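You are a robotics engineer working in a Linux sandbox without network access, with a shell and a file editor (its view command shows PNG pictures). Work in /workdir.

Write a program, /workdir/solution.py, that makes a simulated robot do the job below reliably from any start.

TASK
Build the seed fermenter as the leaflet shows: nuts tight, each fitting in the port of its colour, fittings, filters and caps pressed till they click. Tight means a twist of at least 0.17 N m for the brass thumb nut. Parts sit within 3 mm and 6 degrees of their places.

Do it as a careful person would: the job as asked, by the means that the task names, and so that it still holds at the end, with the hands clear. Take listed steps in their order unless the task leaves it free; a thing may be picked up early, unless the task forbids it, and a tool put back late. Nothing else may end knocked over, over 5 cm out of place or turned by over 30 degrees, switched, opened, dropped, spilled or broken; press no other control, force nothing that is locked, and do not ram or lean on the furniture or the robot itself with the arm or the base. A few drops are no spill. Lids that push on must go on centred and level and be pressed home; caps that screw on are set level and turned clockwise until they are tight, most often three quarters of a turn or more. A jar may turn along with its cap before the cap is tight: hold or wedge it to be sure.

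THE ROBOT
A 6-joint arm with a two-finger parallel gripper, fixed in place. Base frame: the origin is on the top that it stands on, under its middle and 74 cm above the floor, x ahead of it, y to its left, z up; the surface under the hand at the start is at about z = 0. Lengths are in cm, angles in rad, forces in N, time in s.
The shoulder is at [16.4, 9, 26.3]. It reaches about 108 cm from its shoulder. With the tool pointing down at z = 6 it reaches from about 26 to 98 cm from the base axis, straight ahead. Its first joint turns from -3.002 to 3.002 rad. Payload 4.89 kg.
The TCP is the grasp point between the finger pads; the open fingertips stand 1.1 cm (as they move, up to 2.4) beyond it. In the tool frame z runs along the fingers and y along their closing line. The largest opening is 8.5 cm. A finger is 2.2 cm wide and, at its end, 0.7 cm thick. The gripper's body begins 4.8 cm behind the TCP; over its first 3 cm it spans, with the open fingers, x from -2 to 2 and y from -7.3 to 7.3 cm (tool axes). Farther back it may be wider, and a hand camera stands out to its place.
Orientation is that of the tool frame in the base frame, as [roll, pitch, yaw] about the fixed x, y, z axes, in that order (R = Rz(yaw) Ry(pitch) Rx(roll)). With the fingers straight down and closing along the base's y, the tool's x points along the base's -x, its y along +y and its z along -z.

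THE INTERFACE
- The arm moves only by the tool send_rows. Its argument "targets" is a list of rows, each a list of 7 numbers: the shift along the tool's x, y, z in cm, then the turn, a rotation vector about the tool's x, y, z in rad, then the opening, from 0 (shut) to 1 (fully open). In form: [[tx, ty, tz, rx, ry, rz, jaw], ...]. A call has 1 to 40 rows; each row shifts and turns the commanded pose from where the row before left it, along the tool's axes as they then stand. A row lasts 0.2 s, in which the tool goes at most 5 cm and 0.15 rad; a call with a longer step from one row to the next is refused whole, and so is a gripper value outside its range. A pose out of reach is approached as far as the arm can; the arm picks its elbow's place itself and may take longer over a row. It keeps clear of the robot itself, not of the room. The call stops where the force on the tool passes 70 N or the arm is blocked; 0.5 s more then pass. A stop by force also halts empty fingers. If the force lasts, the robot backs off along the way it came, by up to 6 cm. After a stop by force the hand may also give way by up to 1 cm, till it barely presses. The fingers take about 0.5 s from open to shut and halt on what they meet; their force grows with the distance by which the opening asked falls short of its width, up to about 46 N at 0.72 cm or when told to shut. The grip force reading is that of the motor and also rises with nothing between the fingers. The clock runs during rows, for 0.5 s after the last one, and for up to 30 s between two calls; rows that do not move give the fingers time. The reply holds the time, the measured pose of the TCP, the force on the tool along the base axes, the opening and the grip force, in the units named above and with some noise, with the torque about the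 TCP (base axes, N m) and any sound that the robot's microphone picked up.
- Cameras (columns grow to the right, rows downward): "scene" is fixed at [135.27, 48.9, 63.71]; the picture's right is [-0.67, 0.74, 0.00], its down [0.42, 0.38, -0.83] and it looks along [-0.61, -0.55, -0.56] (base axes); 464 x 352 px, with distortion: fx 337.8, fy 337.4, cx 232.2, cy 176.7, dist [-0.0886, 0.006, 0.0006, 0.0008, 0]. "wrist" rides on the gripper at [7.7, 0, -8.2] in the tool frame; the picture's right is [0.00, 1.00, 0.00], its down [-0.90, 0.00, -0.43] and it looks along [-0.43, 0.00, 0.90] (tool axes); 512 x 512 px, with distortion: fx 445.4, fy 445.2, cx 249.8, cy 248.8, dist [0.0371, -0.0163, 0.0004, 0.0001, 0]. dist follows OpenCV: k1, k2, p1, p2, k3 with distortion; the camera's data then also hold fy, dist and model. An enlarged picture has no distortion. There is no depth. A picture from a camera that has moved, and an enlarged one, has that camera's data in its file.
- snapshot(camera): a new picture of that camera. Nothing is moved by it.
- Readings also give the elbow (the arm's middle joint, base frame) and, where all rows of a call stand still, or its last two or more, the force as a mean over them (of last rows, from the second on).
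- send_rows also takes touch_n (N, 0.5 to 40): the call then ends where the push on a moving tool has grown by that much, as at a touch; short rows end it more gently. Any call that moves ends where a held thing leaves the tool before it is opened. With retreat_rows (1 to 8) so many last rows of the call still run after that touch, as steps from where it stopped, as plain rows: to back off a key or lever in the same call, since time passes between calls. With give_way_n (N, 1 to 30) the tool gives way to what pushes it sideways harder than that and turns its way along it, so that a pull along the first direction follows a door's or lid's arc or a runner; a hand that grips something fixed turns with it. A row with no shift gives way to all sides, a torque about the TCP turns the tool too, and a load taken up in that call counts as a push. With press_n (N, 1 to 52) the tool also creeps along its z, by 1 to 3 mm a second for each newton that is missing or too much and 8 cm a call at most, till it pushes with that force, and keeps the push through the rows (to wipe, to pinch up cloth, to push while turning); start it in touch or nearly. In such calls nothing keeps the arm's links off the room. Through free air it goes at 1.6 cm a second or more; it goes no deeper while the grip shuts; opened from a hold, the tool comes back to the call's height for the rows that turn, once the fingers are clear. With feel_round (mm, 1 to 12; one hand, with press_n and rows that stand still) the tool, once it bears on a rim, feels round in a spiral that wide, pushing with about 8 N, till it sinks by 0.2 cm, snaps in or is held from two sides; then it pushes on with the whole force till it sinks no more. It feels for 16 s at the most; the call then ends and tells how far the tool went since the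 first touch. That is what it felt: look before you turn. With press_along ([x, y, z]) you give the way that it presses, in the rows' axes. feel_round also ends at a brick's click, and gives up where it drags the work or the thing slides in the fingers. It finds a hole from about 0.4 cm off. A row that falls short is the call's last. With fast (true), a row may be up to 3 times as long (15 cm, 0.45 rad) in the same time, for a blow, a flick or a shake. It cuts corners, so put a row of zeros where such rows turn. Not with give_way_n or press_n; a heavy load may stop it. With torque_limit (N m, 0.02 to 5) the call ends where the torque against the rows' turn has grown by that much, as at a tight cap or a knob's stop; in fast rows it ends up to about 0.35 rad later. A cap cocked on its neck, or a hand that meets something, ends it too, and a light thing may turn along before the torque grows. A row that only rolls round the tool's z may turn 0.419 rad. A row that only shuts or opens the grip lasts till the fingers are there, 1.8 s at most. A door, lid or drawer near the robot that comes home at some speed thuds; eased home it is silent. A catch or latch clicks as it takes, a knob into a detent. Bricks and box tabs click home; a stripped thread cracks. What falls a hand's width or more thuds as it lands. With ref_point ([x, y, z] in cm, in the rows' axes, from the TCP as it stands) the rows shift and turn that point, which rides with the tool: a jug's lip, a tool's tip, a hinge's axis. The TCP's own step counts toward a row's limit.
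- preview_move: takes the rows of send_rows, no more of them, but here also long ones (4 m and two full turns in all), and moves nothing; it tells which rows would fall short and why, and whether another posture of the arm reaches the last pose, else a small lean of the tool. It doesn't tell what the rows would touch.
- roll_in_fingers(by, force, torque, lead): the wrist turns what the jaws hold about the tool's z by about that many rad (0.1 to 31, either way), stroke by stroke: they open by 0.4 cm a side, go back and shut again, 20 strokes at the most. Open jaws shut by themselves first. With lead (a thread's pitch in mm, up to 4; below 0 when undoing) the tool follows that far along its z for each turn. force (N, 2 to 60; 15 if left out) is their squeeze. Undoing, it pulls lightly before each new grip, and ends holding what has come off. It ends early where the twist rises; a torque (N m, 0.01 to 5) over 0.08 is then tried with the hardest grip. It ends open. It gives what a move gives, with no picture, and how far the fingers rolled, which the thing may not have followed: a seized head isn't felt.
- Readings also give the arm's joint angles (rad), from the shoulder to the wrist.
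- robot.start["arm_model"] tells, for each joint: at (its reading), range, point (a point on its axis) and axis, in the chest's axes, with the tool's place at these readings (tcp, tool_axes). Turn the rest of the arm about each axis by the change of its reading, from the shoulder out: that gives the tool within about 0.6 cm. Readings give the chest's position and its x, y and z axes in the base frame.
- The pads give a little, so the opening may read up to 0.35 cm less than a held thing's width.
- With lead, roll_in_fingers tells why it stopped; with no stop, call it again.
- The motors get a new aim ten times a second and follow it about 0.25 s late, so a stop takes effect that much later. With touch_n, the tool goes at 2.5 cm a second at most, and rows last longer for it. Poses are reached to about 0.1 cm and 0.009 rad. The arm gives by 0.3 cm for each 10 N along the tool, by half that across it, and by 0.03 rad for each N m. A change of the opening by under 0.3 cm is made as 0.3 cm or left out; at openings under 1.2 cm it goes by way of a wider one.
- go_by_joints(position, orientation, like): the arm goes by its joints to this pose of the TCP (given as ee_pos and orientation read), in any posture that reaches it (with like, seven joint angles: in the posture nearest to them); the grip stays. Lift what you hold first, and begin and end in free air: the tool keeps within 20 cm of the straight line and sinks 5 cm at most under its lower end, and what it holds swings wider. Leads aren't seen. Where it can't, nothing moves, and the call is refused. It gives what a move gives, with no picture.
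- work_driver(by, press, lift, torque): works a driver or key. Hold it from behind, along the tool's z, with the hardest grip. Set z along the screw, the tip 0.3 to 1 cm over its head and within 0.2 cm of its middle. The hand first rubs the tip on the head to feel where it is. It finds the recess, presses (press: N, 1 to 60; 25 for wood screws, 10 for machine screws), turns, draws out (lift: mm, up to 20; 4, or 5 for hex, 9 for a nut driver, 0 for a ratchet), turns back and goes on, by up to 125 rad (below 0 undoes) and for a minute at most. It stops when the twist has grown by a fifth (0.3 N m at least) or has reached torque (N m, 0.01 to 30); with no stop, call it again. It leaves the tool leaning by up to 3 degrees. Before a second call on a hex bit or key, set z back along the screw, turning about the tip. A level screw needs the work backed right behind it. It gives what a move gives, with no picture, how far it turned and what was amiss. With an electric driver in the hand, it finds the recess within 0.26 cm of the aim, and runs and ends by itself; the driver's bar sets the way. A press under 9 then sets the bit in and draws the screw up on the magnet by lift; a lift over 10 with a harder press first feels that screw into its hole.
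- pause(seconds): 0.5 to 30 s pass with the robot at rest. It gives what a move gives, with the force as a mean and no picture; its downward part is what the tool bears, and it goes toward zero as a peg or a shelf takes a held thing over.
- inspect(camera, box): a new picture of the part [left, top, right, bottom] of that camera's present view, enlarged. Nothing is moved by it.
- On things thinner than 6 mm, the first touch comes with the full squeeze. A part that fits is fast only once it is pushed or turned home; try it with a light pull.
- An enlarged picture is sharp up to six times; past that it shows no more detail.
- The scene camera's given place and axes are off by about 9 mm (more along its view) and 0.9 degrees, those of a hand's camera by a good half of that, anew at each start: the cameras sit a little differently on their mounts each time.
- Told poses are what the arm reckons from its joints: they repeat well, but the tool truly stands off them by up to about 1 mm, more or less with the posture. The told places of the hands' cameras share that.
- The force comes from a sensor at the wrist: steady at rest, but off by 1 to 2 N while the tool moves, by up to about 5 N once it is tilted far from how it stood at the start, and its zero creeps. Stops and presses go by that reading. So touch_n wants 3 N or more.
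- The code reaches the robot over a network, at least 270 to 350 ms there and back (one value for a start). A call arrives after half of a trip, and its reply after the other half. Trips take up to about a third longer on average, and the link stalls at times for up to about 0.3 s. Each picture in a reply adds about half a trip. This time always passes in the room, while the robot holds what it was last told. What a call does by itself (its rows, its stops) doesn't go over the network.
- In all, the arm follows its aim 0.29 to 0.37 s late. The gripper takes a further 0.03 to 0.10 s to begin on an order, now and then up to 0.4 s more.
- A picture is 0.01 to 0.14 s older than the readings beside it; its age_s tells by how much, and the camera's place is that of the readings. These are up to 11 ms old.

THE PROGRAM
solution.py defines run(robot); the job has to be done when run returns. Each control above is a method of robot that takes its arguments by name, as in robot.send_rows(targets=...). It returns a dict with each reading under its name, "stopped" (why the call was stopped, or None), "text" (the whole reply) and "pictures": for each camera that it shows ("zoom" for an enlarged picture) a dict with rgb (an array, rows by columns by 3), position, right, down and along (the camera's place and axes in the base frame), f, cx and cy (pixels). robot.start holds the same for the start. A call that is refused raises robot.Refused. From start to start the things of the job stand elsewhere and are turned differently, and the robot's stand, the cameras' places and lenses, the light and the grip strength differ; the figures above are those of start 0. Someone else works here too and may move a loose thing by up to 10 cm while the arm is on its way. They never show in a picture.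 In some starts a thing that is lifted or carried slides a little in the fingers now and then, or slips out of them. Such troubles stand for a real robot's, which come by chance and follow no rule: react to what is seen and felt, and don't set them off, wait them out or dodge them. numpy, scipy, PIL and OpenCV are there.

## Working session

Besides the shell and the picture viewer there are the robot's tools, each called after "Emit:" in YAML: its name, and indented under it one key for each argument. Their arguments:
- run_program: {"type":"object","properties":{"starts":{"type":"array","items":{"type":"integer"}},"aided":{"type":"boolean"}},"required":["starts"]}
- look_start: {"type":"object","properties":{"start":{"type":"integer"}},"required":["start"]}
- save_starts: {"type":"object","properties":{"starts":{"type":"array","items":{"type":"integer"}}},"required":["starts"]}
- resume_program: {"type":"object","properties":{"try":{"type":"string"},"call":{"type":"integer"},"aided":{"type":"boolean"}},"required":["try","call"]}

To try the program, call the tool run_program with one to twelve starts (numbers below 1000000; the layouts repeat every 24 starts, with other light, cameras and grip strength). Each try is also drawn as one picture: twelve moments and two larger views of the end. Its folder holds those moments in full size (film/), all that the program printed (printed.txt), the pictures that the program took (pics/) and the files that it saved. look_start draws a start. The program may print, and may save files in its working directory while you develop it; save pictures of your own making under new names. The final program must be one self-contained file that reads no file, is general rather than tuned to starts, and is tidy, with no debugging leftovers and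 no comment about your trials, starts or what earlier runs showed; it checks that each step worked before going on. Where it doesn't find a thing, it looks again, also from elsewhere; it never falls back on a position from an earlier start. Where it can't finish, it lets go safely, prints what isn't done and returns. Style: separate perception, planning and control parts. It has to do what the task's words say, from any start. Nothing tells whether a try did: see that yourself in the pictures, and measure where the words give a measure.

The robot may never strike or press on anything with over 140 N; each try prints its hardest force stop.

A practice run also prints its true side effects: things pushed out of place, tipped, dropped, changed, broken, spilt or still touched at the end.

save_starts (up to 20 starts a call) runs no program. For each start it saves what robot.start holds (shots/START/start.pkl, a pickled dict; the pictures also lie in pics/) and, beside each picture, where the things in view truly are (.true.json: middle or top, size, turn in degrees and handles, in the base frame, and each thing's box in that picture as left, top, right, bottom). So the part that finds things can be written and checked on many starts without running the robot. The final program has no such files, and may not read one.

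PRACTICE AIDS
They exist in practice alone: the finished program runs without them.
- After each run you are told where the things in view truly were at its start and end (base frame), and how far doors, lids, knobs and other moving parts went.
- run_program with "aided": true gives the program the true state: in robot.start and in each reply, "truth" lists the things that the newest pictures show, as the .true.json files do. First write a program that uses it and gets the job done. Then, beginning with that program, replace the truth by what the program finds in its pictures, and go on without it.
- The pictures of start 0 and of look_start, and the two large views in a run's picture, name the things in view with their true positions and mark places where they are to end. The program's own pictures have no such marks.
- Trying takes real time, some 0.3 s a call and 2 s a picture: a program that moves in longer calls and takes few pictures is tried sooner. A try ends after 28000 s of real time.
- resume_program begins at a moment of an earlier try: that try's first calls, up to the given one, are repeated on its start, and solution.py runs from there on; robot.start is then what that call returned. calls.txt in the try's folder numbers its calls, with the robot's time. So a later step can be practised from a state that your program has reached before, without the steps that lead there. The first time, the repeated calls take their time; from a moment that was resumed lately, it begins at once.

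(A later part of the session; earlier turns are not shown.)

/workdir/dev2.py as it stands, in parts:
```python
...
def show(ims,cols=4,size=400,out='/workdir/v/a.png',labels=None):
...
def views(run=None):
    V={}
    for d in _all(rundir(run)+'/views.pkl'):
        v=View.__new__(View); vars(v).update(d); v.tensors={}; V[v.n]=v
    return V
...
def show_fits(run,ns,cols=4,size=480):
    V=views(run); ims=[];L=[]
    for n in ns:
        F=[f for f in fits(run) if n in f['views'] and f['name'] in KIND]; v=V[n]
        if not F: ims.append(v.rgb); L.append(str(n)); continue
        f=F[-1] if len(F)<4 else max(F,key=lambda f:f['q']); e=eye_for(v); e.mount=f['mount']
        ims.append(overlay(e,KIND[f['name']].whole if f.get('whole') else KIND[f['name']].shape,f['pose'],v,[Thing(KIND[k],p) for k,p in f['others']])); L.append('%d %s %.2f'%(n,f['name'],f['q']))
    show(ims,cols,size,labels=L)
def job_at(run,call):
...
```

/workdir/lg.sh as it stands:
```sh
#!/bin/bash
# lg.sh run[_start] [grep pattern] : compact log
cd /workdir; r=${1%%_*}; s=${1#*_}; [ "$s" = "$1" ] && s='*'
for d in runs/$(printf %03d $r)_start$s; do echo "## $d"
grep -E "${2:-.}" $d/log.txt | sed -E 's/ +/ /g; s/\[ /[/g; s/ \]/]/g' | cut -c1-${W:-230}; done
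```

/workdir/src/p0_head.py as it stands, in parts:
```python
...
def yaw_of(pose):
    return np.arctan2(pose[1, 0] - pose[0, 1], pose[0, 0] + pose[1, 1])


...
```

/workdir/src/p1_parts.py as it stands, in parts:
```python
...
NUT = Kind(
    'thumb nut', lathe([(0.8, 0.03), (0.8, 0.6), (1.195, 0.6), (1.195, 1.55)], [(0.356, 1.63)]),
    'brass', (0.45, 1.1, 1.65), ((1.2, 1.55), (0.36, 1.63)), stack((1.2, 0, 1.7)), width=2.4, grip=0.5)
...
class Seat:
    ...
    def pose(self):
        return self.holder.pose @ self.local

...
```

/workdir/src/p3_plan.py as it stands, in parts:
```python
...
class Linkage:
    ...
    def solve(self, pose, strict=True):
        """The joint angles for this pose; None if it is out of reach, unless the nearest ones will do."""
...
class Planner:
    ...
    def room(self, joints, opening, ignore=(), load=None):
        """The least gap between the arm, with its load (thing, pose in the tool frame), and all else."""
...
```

View /workdir/v/a.png

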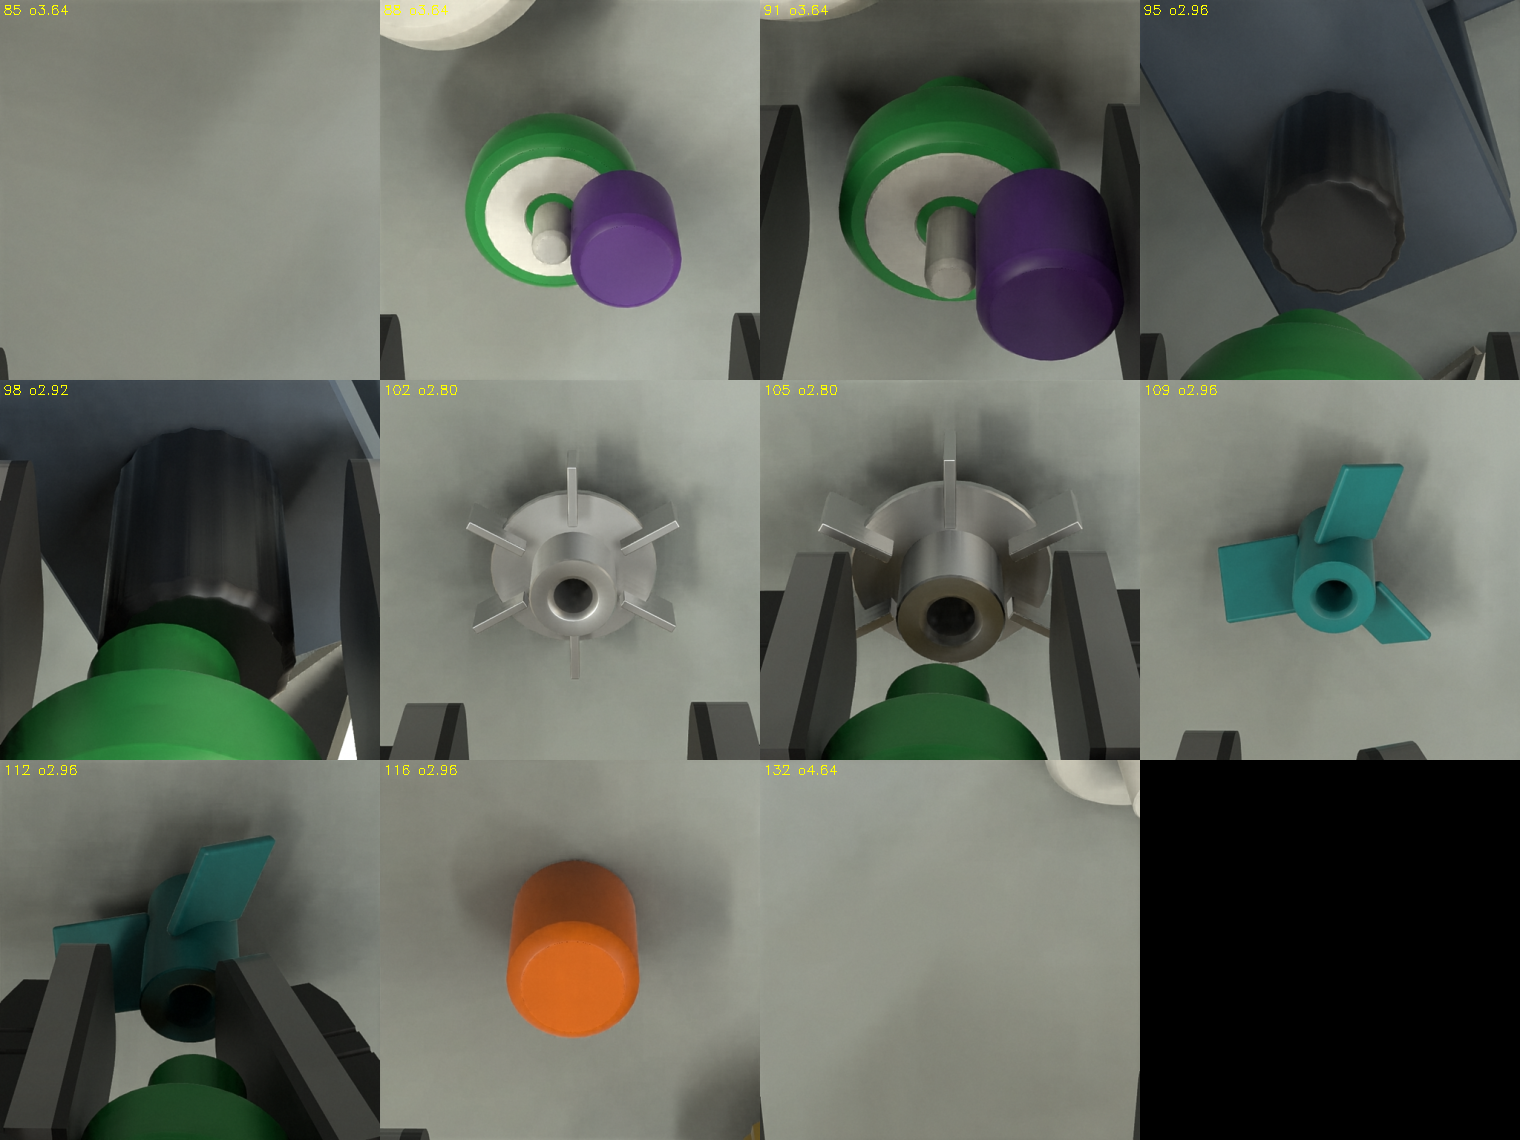

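```bash
cd /workdir && python3 -c "
from dev2 import *
j=job_at((24,7),201)
V=views((24,7))
for t in j.shop.things:
    if t.pose is not None: print(t.kind.name, t.pose[:3,3], np.degrees(yaw_of(t.pose)).round(1), t.mounted)
T=V[204].tool; print(T)
for z in (7,6,5.4,5,4,2.9):
    P=T.copy(); P[2,3]=z
    print(z, j.planner.room(j.planner.linkage.solve(P),3.6,[t for t in j.shop.things if t.kind is NUT and not t.mounted]))
ims=[cv2.imread('runs/024_start7/film/%s'%f)[...,::-1] for f in ('09_276s.png','10_328s.png')]
print(ims[0].shape)
show(ims+[V[n] for n in V if 195<=n<=212][:6],4,480)
"
```

```text
vessel [69.441 -0.81   0.008] 175.5 True
head plate [69.413 -0.76  12.826] 175.8 True
seal ring [69.478 -0.777 11.559] -4.5 True
impeller [69.467 -0.826  8.407] 174.9 True
spindle cap [69.442 -0.82  10.802] -19.5 True
acidity probe [ 36.596 -17.515   9.145] 0.0 False
oxygen probe [ 53.937 -20.724   9.145] 0.0 False
temperature sensor [ 40.927 -18.311   9.145] 0.0 False
air sparger [ 32.291 -16.7     9.145] 0.0 False
sample pipe [ 49.607 -19.919   9.145] 0.0 False
condenser [ 45.275 -19.108   9.145] 0.0 False
blanking bung [ 58.267 -21.506   9.145] 0.0 False
inlet filter [50.569  3.885 -0.005] 0.0 False
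sample cap [50.561  8.166 -0.005] 0.0 False
thumb nut [68.924 -7.42  14.589] 0.5 True
thumb nut [57.385  2.102 -0.005] 0.0 False
thumb nut [64.96  11.908 -0.005] 0.0 False
exhaust filter [43.536 12.083 -0.005] 0.0 False
sleeve [69.457 -0.795  6.402] -14.5 True
turbine [69.444 -0.855  3.855] 49.8 True
rack [ 45.272 -19.112  -0.005] -10.5 False
[[-0.996  0.086  0.002 57.348]
 [ 0.086  0.996  0.001  2.087]
 [-0.002  0.001 -1.     7.925]
 [ 0.     0.     0.     1.   ]]
7 1.6098673056422141
6 1.0952490283459886
5.4 0.8515967581819348
5 0.7206457337472898
4 0.5169014590059309
2.9 0.4849737583708489
(400, 640, 3)
```

View /workdir/v/a.png

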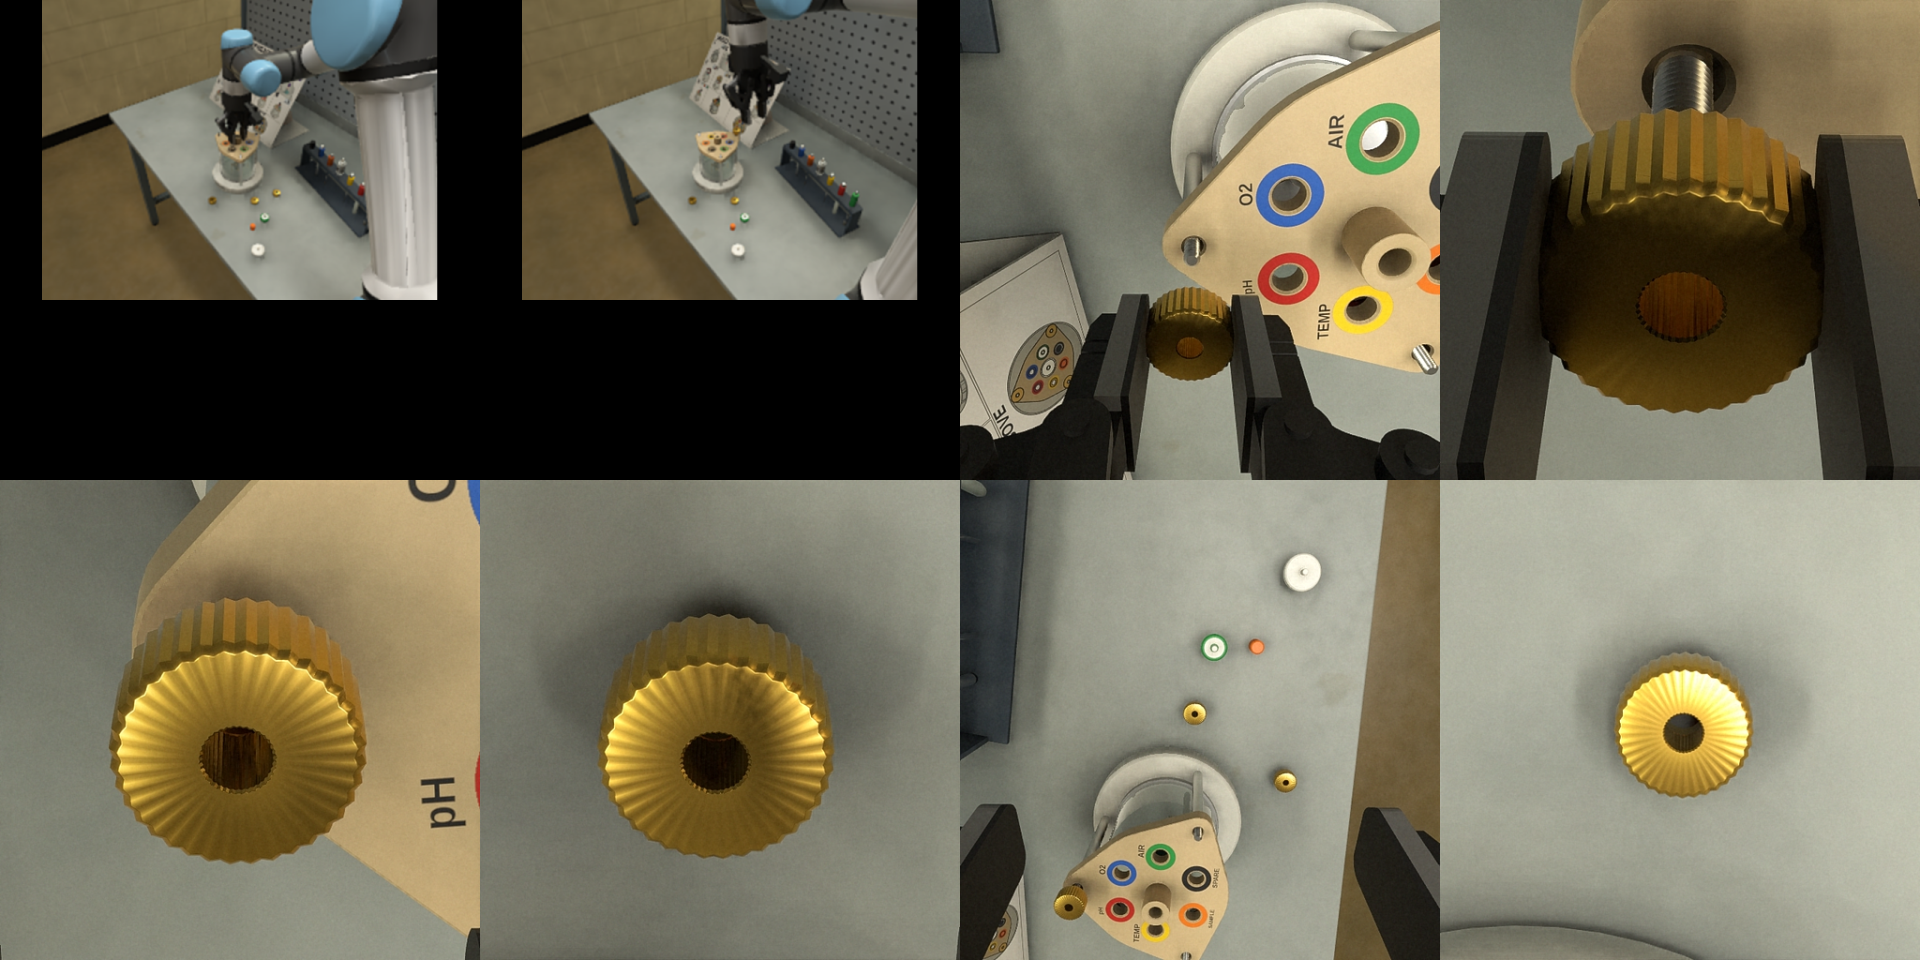

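```bash
cd /workdir && W=200 ./lg.sh 24_4 | awk -F'[[|]' '$2>=425 && $2<=485' | cut -c1-200 | sed 's/stopped in row \([0-9]*\): the force.*/touch\1/'
```

```text
[426|1329] fit blanking bung [426] q 0.78 d [-0.06 0.014 -0.02 -0.009 0.065 0.] at [56.147 -7.782 11.785 0.021 -0.065 0.011]
[428|1334] fit blanking bung [428] q 0.82 d [-0.015 0.012 -0.014 0.026 0.007 0.] at [68.981 0.871 18.257 0.202 0.345 10.623]
[430|1339] fit head plate [430] q 0.90 d [0.042 -0.043 -0.005 0.188 -0.103 -0.145] at [70.847 -2.309 12.866 -0.077 0.366 -179.608]
[430|1339] fit head plate [429, 430] q 0.92 d [-0.01 0.004 -0.002 0.117 0.073 0.005] at [70.837 -2.306 12.865 -0.195 0.294 -179.603]
[432|1348] fit blanking bung [432] q 0.71 d [0. 0.005 -0.011 -0.211 -0.092 -0.002] at [69.054 0.655 15.883 -0.04 0.243 10.608]
[433|1355] send_rows 8 [-0.03 0. 1.57] {'touch_n': 6} -> z 18.24 F [-1.1, 3.0, 1.8] T [0.09, 0.12, 0.01] o 1.68 g 59.6 touch7
[433|1355] lower to 0.25 got 0.98
[435|1364] send_rows 1 [-0.02 0.01 0.25] {} -> z 18.08 F [-1.9, 0.7, 8.9] T [0.05, 0.12, 0.02] o 1.68 g 59.6 
[436|1368] send_rows 1 [-0.02 0.03 0.25] {} -> z 18.05 F [-2.7, 1.1, 13.2] T [0.0, 0.23, 0.01] o 1.68 g 60.1 
[438|1377] send_rows 3 [0. 0. 0.56] {'touch_n': 6} -> z 18.17 F [-0.3, 0.7, 3.9] T [-0.01, 0.1, 0.0] o 1.68 g 59.7 touch3
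[438|1377] lower to 0.25 got 0.91
[439|1404] send_rows 2 [0. 0. 0.] {'press_n': 8, 'feel_round': 3} -> z 18.19 F [-0.26, 1.26, 8.1] T [0.04, 0.01, 0.0] o 1.68 g 59.9 stopped in row 2: it sank and bears again, or is held from two sides
[440|1410] send_rows 4 [0.01 0.02 0.69] {'touch_n': 6} -> z 18.20 F [0.5, 0.6, 3.7] T [-0.01, 0.05, 0.01] o 1.68 g 59.8 touch4
[440|1410] lower to 0.25 got 0.95
[441|1436] send_rows 2 [0. 0. 0.] {'press_n': 8, 'feel_round': 3} -> z 18.15 F [0.05, 0.16, 8.24] T [0.07, 0.07, 0.01] o 1.68 g 59.2 stopped in row 2: it sank and bears again, or is held from two side
[442|1441] send_rows 4 [0.01 0.03 0.65] {'touch_n': 6} -> z 18.18 F [0.6, -0.2, 3.0] T [0.14, 0.08, 0.01] o 1.68 g 59.6 touch4
[442|1441] lower to 0.25 got 0.93
[443|1470] send_rows 2 [0. 0. 0.] {'press_n': 8, 'feel_round': 3} -> z 18.11 F [0.58, -0.41, 8.11] T [0.06, 0.02, 0.0] o 1.68 g 59.7 stopped in row 2: it sank and bears again, or is held from two side
[444|1476] send_rows 4 [0.01 0.04 0.61] {'touch_n': 6} -> z 18.14 F [1.5, 0.6, 3.0] T [0.08, 0.07, 0.01] o 1.68 g 59.5 touch4
[444|1476] lower to 0.25 got 0.89
[445|1502] send_rows 2 [0. 0. 0.] {'press_n': 8, 'feel_round': 3} -> z 18.13 F [0.16, 0.62, 8.26] T [0.04, 0.07, 0.0] o 1.68 g 59.6 stopped in row 2: it sank and bears again, or is held from two sides
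[446|1506] !! TROUBLE the blanking bung does not go into its place
[450|1517] fit blanking bung [450] q 0.82 d [-0.002 0.014 -0.008 0.205 0.01 0.] at [56.159 -7.807 10.954 -0.198 -0.184 -0.038]
[451|1520] send_rows 8 [0.02 -0.03 1.49] {'touch_n': 6} -> z 12.74 F [0.5, 0.0, 0.7] T [0.02, 0.05, 0.02] o 1.68 g 59.6 
[451|1520] lower to 0.30 got 0.37
[452|1522] send_rows 4 [0. 0.01 0.67] {'touch_n': 5} -> z 12.33 F [0.4, 0.2, 1.5] T [0.0, 0.03, 0.0] o 1.68 g 59.5 touch4
[452|1522] lower to -0.30 got -0.04
[454|1526] grasp blanking bung yaw 100 tilt 0 1.1s
[457|1529] fit blanking bung [457] q 0.81 d [0.006 -0.077 0.008 0. 0. 0.] at [56.248 -7.917 9.137 0.113 0.476 -0.047]
[459|1532] send_rows 6 [0.01 0.02 2.38] {'touch_n': 6} -> z 12.28 F [0.3, -0.1, 1.0] T [0.03, 0.03, 0.02] o 2.92 g 0.0 
[460|1533] fit blanking bung [460] q 0.79 d [-0.003 0.015 0.041 0. 0. 0.] at [56.245 -7.902 9.178 0.113 0.476 -0.047]
[460|1533] fit blanking bung [457, 460] q 0.75 d [0.004 -0.029 0.023 0. 0. 0.] at [56.249 -7.931 9.201 0.113 0.476 -0.047]
[463|1538] fit blanking bung [463] q 0.78 d [-0.002 0.055 -0.032 0.343 0.068 0.005] at [56.244 -7.879 11.823 -0.263 0.385 -0.053]
[465|1543] fit blanking bung [465] q 0.77 d [-0.005 0.016 -0.024 -0.076 -0.014 -0.001] at [69.077 0.769 18.255 -0.328 0.206 10.435]
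[467|1548] fit head plate [467] q 0.89 d [-0.008 0.021 0.018 0.009 -0.006 0.141] at [70.829 -2.285 12.883 -0.204 0.3 -179.462]
[467|1548] fit head plate [466, 467] q 0.91 d [-0.006 -0.001 0.006 -0.085 0.1 -0.011] at [70.822 -2.286 12.889 -0.119 0.199 -179.473]
[469|1559] fit blanking bung [469] q 0.73 d [-0.003 0.01 -0.019 -0.2 -0.068 -0.003] at [69.052 0.748 15.856 -0.121 0.254 10.421]
[470|1567] send_rows 8 [0.01 0.03 1.52] {'touch_n': 6} -> z 18.23 F [-0.7, 0.4, 1.7] T [0.1, 0.11, 0.02] o 1.68 g 59.9 touch7
[470|1567] lower to 0.25 got 0.99
[471|1571] send_rows 1 [-0.01 0.01 0.25] {} -> z 18.23 F [-2.3, 2.2, 5.7] T [0.15, 0.14, 0.02] o 1.68 g 59.6 
[472|1575] send_rows 1 [-0.05 0.02 0.25] {} -> z 18.10 F [-2.8, 1.1, 9.4] T [0.1, 0.17, 0.01] o 1.68 g 59.8 
[473|1579] send_rows 1 [-0.03 0.04 0.25] {} -> z 18.03 F [-0.5, 1.2, 13.0] T [0.17, 0.13, 0.03] o 1.68 g 59.7 
[475|1587] send_rows 3 [0. 0. 0.57] {'touch_n': 6} -> z 18.17 F [-0.9, 0.5, 3.8] T [0.13, 0.18, -0.02] o 1.68 g 59.5 touch3
[475|1587] lower to 0.25 got 0.93
[476|1654] send_rows 2 [0. 0. 0.] {'press_n': 8, 'feel_round': 3} -> z 18.11 F [0.8, 0.28, 7.87] T [-0.13, -0.38, 0.03] o 1.68 g 59.5 ['the tool went since the first touch: [-0.13, 0.12, -0.03]']
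[477|1659] send_rows 4 [-0.02 0. 0.62] {'touch_n': 6} -> z 18.16 F [1.7, -0.8, 2.8] T [0.04, -0.03, 0.0] o 1.68 g 59.7 touch3
[477|1659] lower to 0.25 got 0.92
[478|1686] send_rows 2 [0. 0. 0.] {'press_n': 8, 'feel_round': 3} -> z 18.10 F [0.37, -1.0, 8.47] T [0.11, 0.12, 0.01] o 1.68 g 59.6 stopped in row 2: it sank and bears again, or is held from two side
[479|1692] send_rows 4 [-0.03 -0.01 0.61] {'touch_n': 6} -> z 18.12 F [0.5, -0.6, 3.3] T [0.08, 0.09, 0.0] o 1.68 g 59.6 touch4
[479|1692] lower to 0.25 got 0.88
[480|1722] send_rows 2 [0. 0. 0.] {'press_n': 8, 'feel_round': 3} -> z 18.12 F [0.43, -0.46, 8.2] T [-0.03, 0.02, 0.0] o 1.64 g 59.5 stopped in row 2: it sank and bears again, or is held from two side
[481|1728] send_rows 4 [-0.02 0.01 0.63] {'touch_n': 6} -> z 18.14 F [0.6, -0.4, 3.0] T [0.08, -0.04, 0.0] o 1.64 g 59.8 touch4
[481|1728] lower to 0.25 got 0.90
[482|1750] send_rows 2 [0. 0. 0.] {'press_n': 8, 'feel_round': 3} -> z 18.09 F [0.06, -0.08, 8.23] T [0.01, 0.16, 0.01] o 1.64 g 60.0 stopped in row 2: it sank and bears again, or is held from two sid
[483|1754] !! TROUBLE the blanking bung does not go into its place
```

```bash
cd /workdir && W=200 ./lg.sh 24_8 | awk -F'[[|]' '$2>=150 && $2<=215' | cut -c1-200 | sed 's/stopped in row \([0-9]*\): the force.*/touch\1/'; W=220 ./lg.sh 24_2 | awk -F'[[|]' '$2>=335 && $2<=380' | sed 's/stopped in row \([0-9]*\): the /stop\1 /'
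```

```text
[152|198] fit seal ring [152] q 0.48 d [0.054 0.032 -0.005 -0.038 0.134 0.005] at [108.52 -8.849 2.534 0.025 -0.165 -0.007]
[152|198] fit seal ring [152] q 0.63 d [0.038 0.048 0.474 -1.842 5.094 0.017] at [108.504 -8.832 3.014 1.83 -5.125 0.003]
[154|204] fit seal ring [154] q 0.64 d [-0.013 0.001 0.012 0.011 -0.035 -0.002] at [70.941 0.742 15.118 0.081 0.039 2.235]
[156|206] fit vessel [156] q 0.55 d [-0.008 -0.013 0.006 0. 0. 0.072] at [70.983 0.68 0.087 0. 0. -177.787]
[156|206] fit vessel [155, 156] q 0.57 d [0.015 -0. 0.003 0. 0. -0.052] at [70.998 0.679 0.09 0. 0. -177.839]
[158|209] fit seal ring [158] q 0.56 d [-0.012 -0.002 0.001 -0.031 0.072 -0.001] at [71.024 0.659 12.78 -0.184 0.289 2.223]
[159|211] send_rows 7 [-0.77 -0.03 1.16] {'touch_n': 5} -> z 14.78 F [-0.5, -0.3, 0.0] T [0.01, -0.03, 0.07] o 1.07 g 40.5 touch5
[159|211] lower to -0.20 got 0.82
[162|213] gauge seal ring 0.02 lean 0.3 q [0.83 0.84 0.65] [([70.9, 0.8, 12.2], [11.6, 12.8], 0)]
[162|213] == CHECKPOINT 5 lay_on head plate real 213s t 246.7
[164|216] fit vessel [164] q 0.73 d [0.018 -0.011 0.031 0. 0. 0.003] at [71.016 0.669 0.121 0. 0. -177.836]
[164|217] grasp head plate yaw -0 tilt 0 0.3s
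[167|220] fit head plate [167] q 0.92 d [-0.023 -0.038 0.012 0. 0. -0.045] at [89.893 -4.214 0.082 0. 0. -160.264]
[169|222] send_rows 6 [-0.01 0. 2.38] {'touch_n': 6} -> z 4.16 F [-1.0, 0.0, 0.8] T [-0.02, -0.12, 0.0] o 3.44 g 0.0 
[170|222] fit head plate [170] q 0.90 d [-0.005 0.001 0.016 0. 0. 0.051] at [89.888 -4.213 0.097 0. 0. -160.213]
[170|222] fit head plate [167, 170] q 0.91 d [0. -0.001 -0.001 0. 0. -0.023] at [89.888 -4.213 0.096 0. 0. -160.236]
[173|226] fit head plate [173] q 0.89 d [-0.005 -0.002 -0.007 0.001 -0.063 0.019] at [89.839 -4.195 2.536 -0.018 0.044 -160.238]
[175|229] fit head plate [175] q 0.22 d [-0.02 0.009 -0.051 -0.011 -0.037 -0.14] at [71.097 0.707 18.131 0.253 -0.189 -177.877]
[175|229] fit head plate [175] q 0.30 d [0.247 -0.078 -0.4 -2.315 -7.14 -0.029] at [71.364 0.62 17.782 2.561 6.914 -177.785]
[177|232] fit head plate [177] q 0.29 d [-0.005 -0.003 -0.007 -0.058 -0.099 -0.2] at [71.053 0.676 15.694 -0.251 0.448 -177.978]
[177|232] fit head plate [177] q 0.27 d [-0.039 0.014 -0.065 0.518 1.597 -0.022] at [71.019 0.692 15.636 -0.828 -1.249 -177.807]
[178|235] send_rows 7 [-0.16 0. 1.37] {'touch_n': 6} -> z 19.37 F [-0.5, -0.4, -1.1] T [0.02, -0.09, 0.01] o 2.15 g 41.2 touch7
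[178|235] lower to 1.50 got 2.04
[180|239] send_rows 1 [-0.02 0. 0.25] {} -> z 19.24 F [-1.9, 0.0, 7.4] T [0.02, 0.0, -0.01] o 2.15 g 41.1 
[181|241] send_rows 1 [0. 0. 0.25] {} -> z 19.24 F [-1.4, -2.3, 12.8] T [0.12, 0.08, 0.02] o 2.15 g 40.5 
[183|248] send_rows 3 [-0.05 0. 0.4] {'touch_n': 6} -> z 19.23 F [-0.3, -0.4, 0.1] T [0.06, -0.2, 0.01] o 2.15 g 40.3 touch3
[183|248] lower to 1.50 got 1.91
[184|293] send_rows 2 [0. 0. 0.] {'press_n': 8, 'feel_round': 3} -> z 18.67 F [-0.51, -0.45, 6.57] T [0.02, -0.31, 0.01] o 2.07 g 40.8 ['the tool went since the first touch: [0.08, -0.17, -0.53]']
[185|296] send_rows 8 [-0.19 0.03 1.53] {'touch_n': 5} -> z 18.57 F [-0.1, -0.5, -1.3] T [0.02, -0.04, 0.02] o 2.07 g 40.7 touch3
[185|296] lower to -0.20 got 1.24
[188|300] gauge head plate None q [0.13 0.13 0.2 0.11 0.14 0.14] [([71.3, -0.4, 16.1], [12.0, 20.2], 14)]
[190|301] gauge head plate None q [0.11 0.11 0.19 0.19 0.13 0.14] [([71.3, -0.4, 16.1], [12.0, 20.2], 14)]
[192|304] gauge head plate None q [0.13 0.11 0.1 0.08 0.09 0.1] [([71.3, -0.4, 16.1], [12.0, 20.2], 14)]
[194|308] gauge head plate None q [0.09 0.1 0.1 0.11 0.12 0.12] [([71.3, -0.4, 16.1], [12.0, 20.2], 14)]
[194|308] !! TROUBLE the head plate is not where it was
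[198|311] gauge head plate None q [0.11 0.11 0.11 0.1 0.11 0.1] [([71.3, -0.4, 16.1], [12.0, 20.2], 14)]
[200|313] gauge head plate None q [0.1 0.11 0.2 0.2 0.13 0.11] [([71.3, -0.4, 16.1], [12.0, 20.2], 14)]
[202|316] gauge head plate None q [0.14 0.1 0.11 0.1 0.09 0.1] [([71.3, -0.4, 16.1], [12.0, 20.2], 14)]
[204|319] gauge head plate None q [0.09 0.11 0.09 0.12 0.17 0.1] [([71.3, -0.4, 16.1], [12.0, 20.2], 14)]
[204|319] !! TROUBLE the head plate is not where it was
[335|853] fit head plate [335] q 0.93 d [-0.203 0.015 0.032 -0.563 -0.657 0.006] at [70.954 -0.102 12.876 0.527 0.748 165.01]
[338|856] send_rows 5 [-0.03 -0.1 1.65] {'touch_n': 6} -> z 17.46 F [0.1, 0.2, 0.7] T [-0.04, 0.0, 0.0] o 3.23 g 0.0 
[340|880] send_rows 16 [0. 0. 0.1] {'torque_limit': 0.08} -> z 17.35 F [-0.6, -3.9, 1.3] T [-0.07, -0.09, 0.07] o 2.31 g 16.6 
[344|894] send_rows 16 [0. 0. 0.1] {'torque_limit': 0.08} -> z 17.28 F [0.3, 0.1, 0.5] T [0.03, -0.07, -0.06] o 2.31 g 21.0 stop4 torque grew by the amount asked; the commanded p 
[346|939] roll_in_fingers 1 [0 0 0] {'by': 6.0, 'force': 15, 'torque': 0.25, 'lead': 1.0} -> z 17.23 F [-0.31, -0.39, 0.17] T [0.01, -0.05, -0.01] o 3.53 g 0.1 ['fingers rolled: 6.004', 'strokes: 3']
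[348|940] gauge thumb nut None q [0.25 0.32 0.34 0.32] [([77.7, 1.0, 15.0], [14.1, 15.8], 0)]
[350|942] gauge thumb nut 0.42 lean 0.4 q [0.25 0.41 0.41 0.4] [([77.7, 1.0, 15.0], [14.1, 15.8], 0)]
[350|942] !! TROUBLE a nut does not get tight
[355|948] fit head plate [355] q 0.95 d [0.112 -0.023 0.024 -0.091 -0.092 0.44] at [71.067 -0.125 12.9 0.612 0.844 165.45]
[358|951] send_rows 5 [0. -0.02 1.65] {'touch_n': 6} -> z 17.41 F [-0.4, 0.0, 0.8] T [-0.01, -0.07, 0.0] o 3.32 g 0.1 
[360|961] send_rows 16 [0. 0. 0.1] {'torque_limit': 0.08} -> z 17.38 F [0.0, -0.3, 1.4] T [-0.07, 0.01, -0.03] o 2.31 g 20.6 stop4 torque grew by the amount asked; the commanded p 
[362|1010] roll_in_fingers 1 [0 0 0] {'by': 6.0, 'force': 15, 'torque': 0.25, 'lead': 1.0} -> z 17.29 F [-0.65, 0.13, -0.2] T [-0.04, -0.13, 0.03] o 3.53 g 0.1 ['fingers rolled: 6.004', 'strokes: 3']
[364|1012] gauge thumb nut 0.14 lean 1.2 q [0.55 0.55 0.55 0.28] [([77.7, 1.0, 14.9], [14.0, 15.7], 0)]
[364|1012] !! TROUBLE a nut does not get tight
[369|1018] fit head plate [369] q 0.92 d [0.046 -0.01 -0.018 0.182 0.241 0.083] at [71.113 -0.135 12.882 0.429 0.604 165.533]
[372|1021] send_rows 4 [-0.04 0.01 1.6] {'touch_n': 6} -> z 17.15 F [-0.6, -0.1, 0.9] T [-0.02, -0.09, 0.0] o 3.32 g 0.1 
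[374|1029] send_rows 16 [0. 0. 0.1] {'torque_limit': 0.08} -> z 17.16 F [0.1, 0.0, 1.2] T [-0.01, -0.03, -0.1] o 2.31 g 20.8 stop4 torque grew by the amount asked; the commanded p 
[376|1085] roll_in_fingers 1 [0 0 0] {'by': 6.0, 'force': 15, 'torque': 0.25, 'lead': 1.0} -> z 17.17 F [-0.02, 0.08, 0.87] T [-0.03, -0.02, -0.01] o 3.53 g 0.0 the twist at the wrist rose to the torque asked for ['finge
[378|1087] gauge thumb nut -0.03 lean 0.7 q [0.78 0.78 0.18 0.13] [([77.7, 1.0, 14.9], [14.0, 15.7], 0)]
[378|1087] == CHECKPOINT 14 tighten thumb nut real 1087s t 755.3
```

```bash
cd /workdir && python3 -c "
from dev2 import *
show_fits((24,4),[426,428,429,430,432,450,457,469],4,480)
"; W=200 ./lg.sh 24 'lower to 0.25|CHECKPOINT (17|18|19|2)|heard' | awk -F'[[|]' '/^##/ || $2>=400' | sed -E 's/ *send_rows.*-> z/z/; s/T \[.*o/o/; s/real.*//' | cut -c1-90 | head -120
```

```text
## runs/024_start0
## runs/024_start1
## runs/024_start2
[422|1399] == CHECKPOINT 17 click_in blanking bung 
[438|1446] lower to 0.25 got 0.98
[448|1495]z 16.95 F [-0.7, 0.6, 20.4] o 1.68 g 43.2 ['heard: snap']
[452|1507] == CHECKPOINT 18 click_in acidity probe 
[471|1558] lower to 0.25 got 0.25
[476|1585]z 17.56 F [-2.1, 2.4, 20.3] o 1.68 g 43.6 ['heard: snap']
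[480|1597] == CHECKPOINT 19 click_in oxygen probe 
[497|1634] lower to 0.25 got 0.28
[502|1660]z 17.66 F [-2.0, 2.1, 20.5] o 1.68 g 43.5 ['heard: snap']
[506|1673] == CHECKPOINT 20 click_in temperature sensor 
[523|1708] lower to 0.25 got 0.23
[543|1784]z 19.94 F [-3.3, 1.0, 29.0] o 0.0 g 33.9 ['heard: snap']
[547|1793] == CHECKPOINT 21 click_in air sparger 
[568|1828] lower to 0.25 got 0.22
[574|1853]z 19.28 F [-2.9, 1.2, 24.9] o 1.68 g 44.3 ['heard: snap']
[578|1863] == CHECKPOINT 22 click_in sample pipe 
[597|1897] lower to 0.25 got 0.23
[619|1980]z 20.36 F [-2.5, -0.3, 32.9] o 0.0 g 34.2 ['heard: snap']
[623|1990] == CHECKPOINT 23 click_in condenser 
[639|2017] lower to 0.25 got 0.23
[643|2035]z 20.98 F [-2.1, 2.7, 16.1] o 2.16 g 43.9 ['heard: snap']
[647|2046] == CHECKPOINT 24 click_in sample cap 
[665|2072] lower to 0.25 got 0.95
[668|2088] lower to 0.25 got 0.27
[672|2106]z 19.99 F [-3.3, -0.8, 18.7] o 1.41 g 43.7 ['heard: snap']
[676|2115] == CHECKPOINT 25 click_in inlet filter 
[692|2134] lower to 0.25 got 0.66
[699|2158]z 21.27 F [-2.0, 0.6, 23.0] o 2.6 g 43.9 ['heard: snap']
[703|2169] == CHECKPOINT 26 click_in exhaust filter 
[719|2187] lower to 0.25 got 0.26
[724|2205]z 24.04 F [-1.7, 1.6, 22.7] o 3.36 g 44.3 ['heard: snap']
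## runs/024_start4
[417|1316] == CHECKPOINT 17 click_in blanking bung 
[433|1355] lower to 0.25 got 0.98
[438|1377] lower to 0.25 got 0.91
[440|1410] lower to 0.25 got 0.95
[442|1441] lower to 0.25 got 0.93
[444|1476] lower to 0.25 got 0.89
[470|1567] lower to 0.25 got 0.99
[475|1587] lower to 0.25 got 0.93
[477|1659] lower to 0.25 got 0.92
[479|1692] lower to 0.25 got 0.88
[481|1728] lower to 0.25 got 0.90
[513|1810] lower to 0.25 got 1.03
[518|1827] lower to 0.25 got 0.93
[520|1858] lower to 0.25 got 0.93
[522|1889] lower to 0.25 got 0.96
[524|1918] lower to 0.25 got 0.92
[557|2007] lower to 0.25 got 1.05
[562|2025] lower to 0.25 got 0.96
[564|2056] lower to 0.25 got 0.98
[566|2086] lower to 0.25 got 0.94
[568|2110] lower to 0.25 got 0.95
[599|2182] lower to 0.25 got 1.02
[604|2197] lower to 0.25 got 0.94
[606|2214] lower to 0.25 got 0.93
[608|2237] lower to 0.25 got 0.93
[610|2260] lower to 0.25 got 0.93
## runs/024_start5
[431|1470] == CHECKPOINT 17 click_in blanking bung 
[447|1512] lower to 0.25 got 0.89
[457|1559]z 16.93 F [-1.3, 1.3, 21.6] o 1.68 g 51.5 ['heard: snap']
[461|1570] == CHECKPOINT 18 click_in acidity probe 
[480|1618] lower to 0.25 got 0.24
[486|1644]z 17.50 F [-2.7, 1.7, 25.8] o 1.68 g 52.1 ['heard: snap']
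[490|1655] == CHECKPOINT 19 click_in oxygen probe 
[511|1697] lower to 0.25 got 0.23
[516|1720]z 17.62 F [-3.1, 0.5, 22.0] o 1.68 g 51.6 ['heard: snap']
[520|1729] == CHECKPOINT 20 click_in temperature sensor 
[539|1765] lower to 0.25 got 0.29
[543|1780]z 17.19 F [-1.3, -1.1, 12.8] o 1.68 g 52.0 ['heard: snap']
[547|1788] == CHECKPOINT 21 click_in air sparger 
[568|1821] lower to 0.25 got 0.31
[574|1843]z 18.53 F [-2.3, 0.7, 24.6] o 1.68 g 51.7 ['heard: snap']
[578|1853] == CHECKPOINT 22 click_in sample pipe 
[599|1889] lower to 0.25 got 0.27
[604|1911]z 17.61 F [-1.9, 1.0, 18.7] o 1.68 g 51.8 ['heard: snap']
[608|1922] == CHECKPOINT 23 click_in condenser 
[624|1949] lower to 0.25 got 0.26
[629|1971]z 20.69 F [-1.2, 0.5, 21.4] o 2.15 g 51.8 ['heard: snap']
[633|1981] == CHECKPOINT 24 click_in sample cap 
[649|2009] lower to 0.25 got 0.28
[655|2037]z 19.97 F [-3.8, 0.4, 26.2] o 1.35 g 51.9 ['heard: snap']
[659|2049] == CHECKPOINT 25 click_in inlet filter 
[675|2072] lower to 0.25 got 0.22
[680|2093]z 21.28 F [-1.9, 0.3, 20.4] o 2.55 g 51.5 ['heard: snap']
[684|2103] == CHECKPOINT 26 click_in exhaust filter 
[700|2123] lower to 0.25 got 0.25
[705|2140]z 24.05 F [-1.6, -0.9, 19.5] o 3.35 g 51.6 ['heard: snap']
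## runs/024_start6
[406|1250] lower to 0.25 got 0.97
[417|1294]z 17.08 F [-1.7, -0.1, 20.6] o 1.68 g 56.0 ['heard: snap']
[421|1305] == CHECKPOINT 18 click_in acidity probe 
[438|1346] lower to 0.25 got 0.25
[443|1367]z 17.73 F [-0.2, 2.8, 18.5] o 1.68 g 55.4 ['heard: snap']
[447|1376] == CHECKPOINT 19 click_in oxygen probe 
[464|1416] lower to 0.25 got 0.27
[470|1442]z 17.76 F [-2.0, 1.6, 27.1] o 1.68 g 55.4 ['heard: snap']
[474|1452] == CHECKPOINT 20 click_in temperature sensor 
[491|1485] lower to 0.25 got 0.26
[496|1506]z 17.35 F [-1.1, 0.3, 18.0] o 1.68 g 55.2 ['heard: snap']
[500|1515] == CHECKPOINT 21 click_in air sparger 
[519|1556] lower to 0.25 got 0.27
[524|1578]z 18.71 F [-1.1, 0.3, 17.6] o 1.68 g 55.5 ['heard: snap']
[528|1588] == CHECKPOINT 22 click_in sample pipe 
[545|1622] lower to 0.25 got 0.26
[552|1657]z 17.72 F [-1.9, 0.0, 29.9] o 1.68 g 56.2 ['heard: snap']
[556|1668] == CHECKPOINT 23 click_in condenser 
[574|1703] lower to 0.25 got 0.21
[579|1726]z 21.01 F [-3.5, -1.5, 21.4] o 2.15 g 55.6 ['heard: snap']
[583|1739] == CHECKPOINT 24 click_in sample cap 
[599|1764] lower to 0.25 got 0.62
[606|1790]z 20.11 F [-1.7, 0.6, 21.8] o 1.4 g 56.2 ['heard: snap']
[610|1800] == CHECKPOINT 25 click_in inlet filter 
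[626|1822] lower to 0.25 got 0.24
[646|1889]z 23.44 F [-3.1, 0.7, 28.5] o 0.0 g 45.6 ['heard: snap']
[650|1899] == CHECKPOINT 26 click_in exhaust filter 
```

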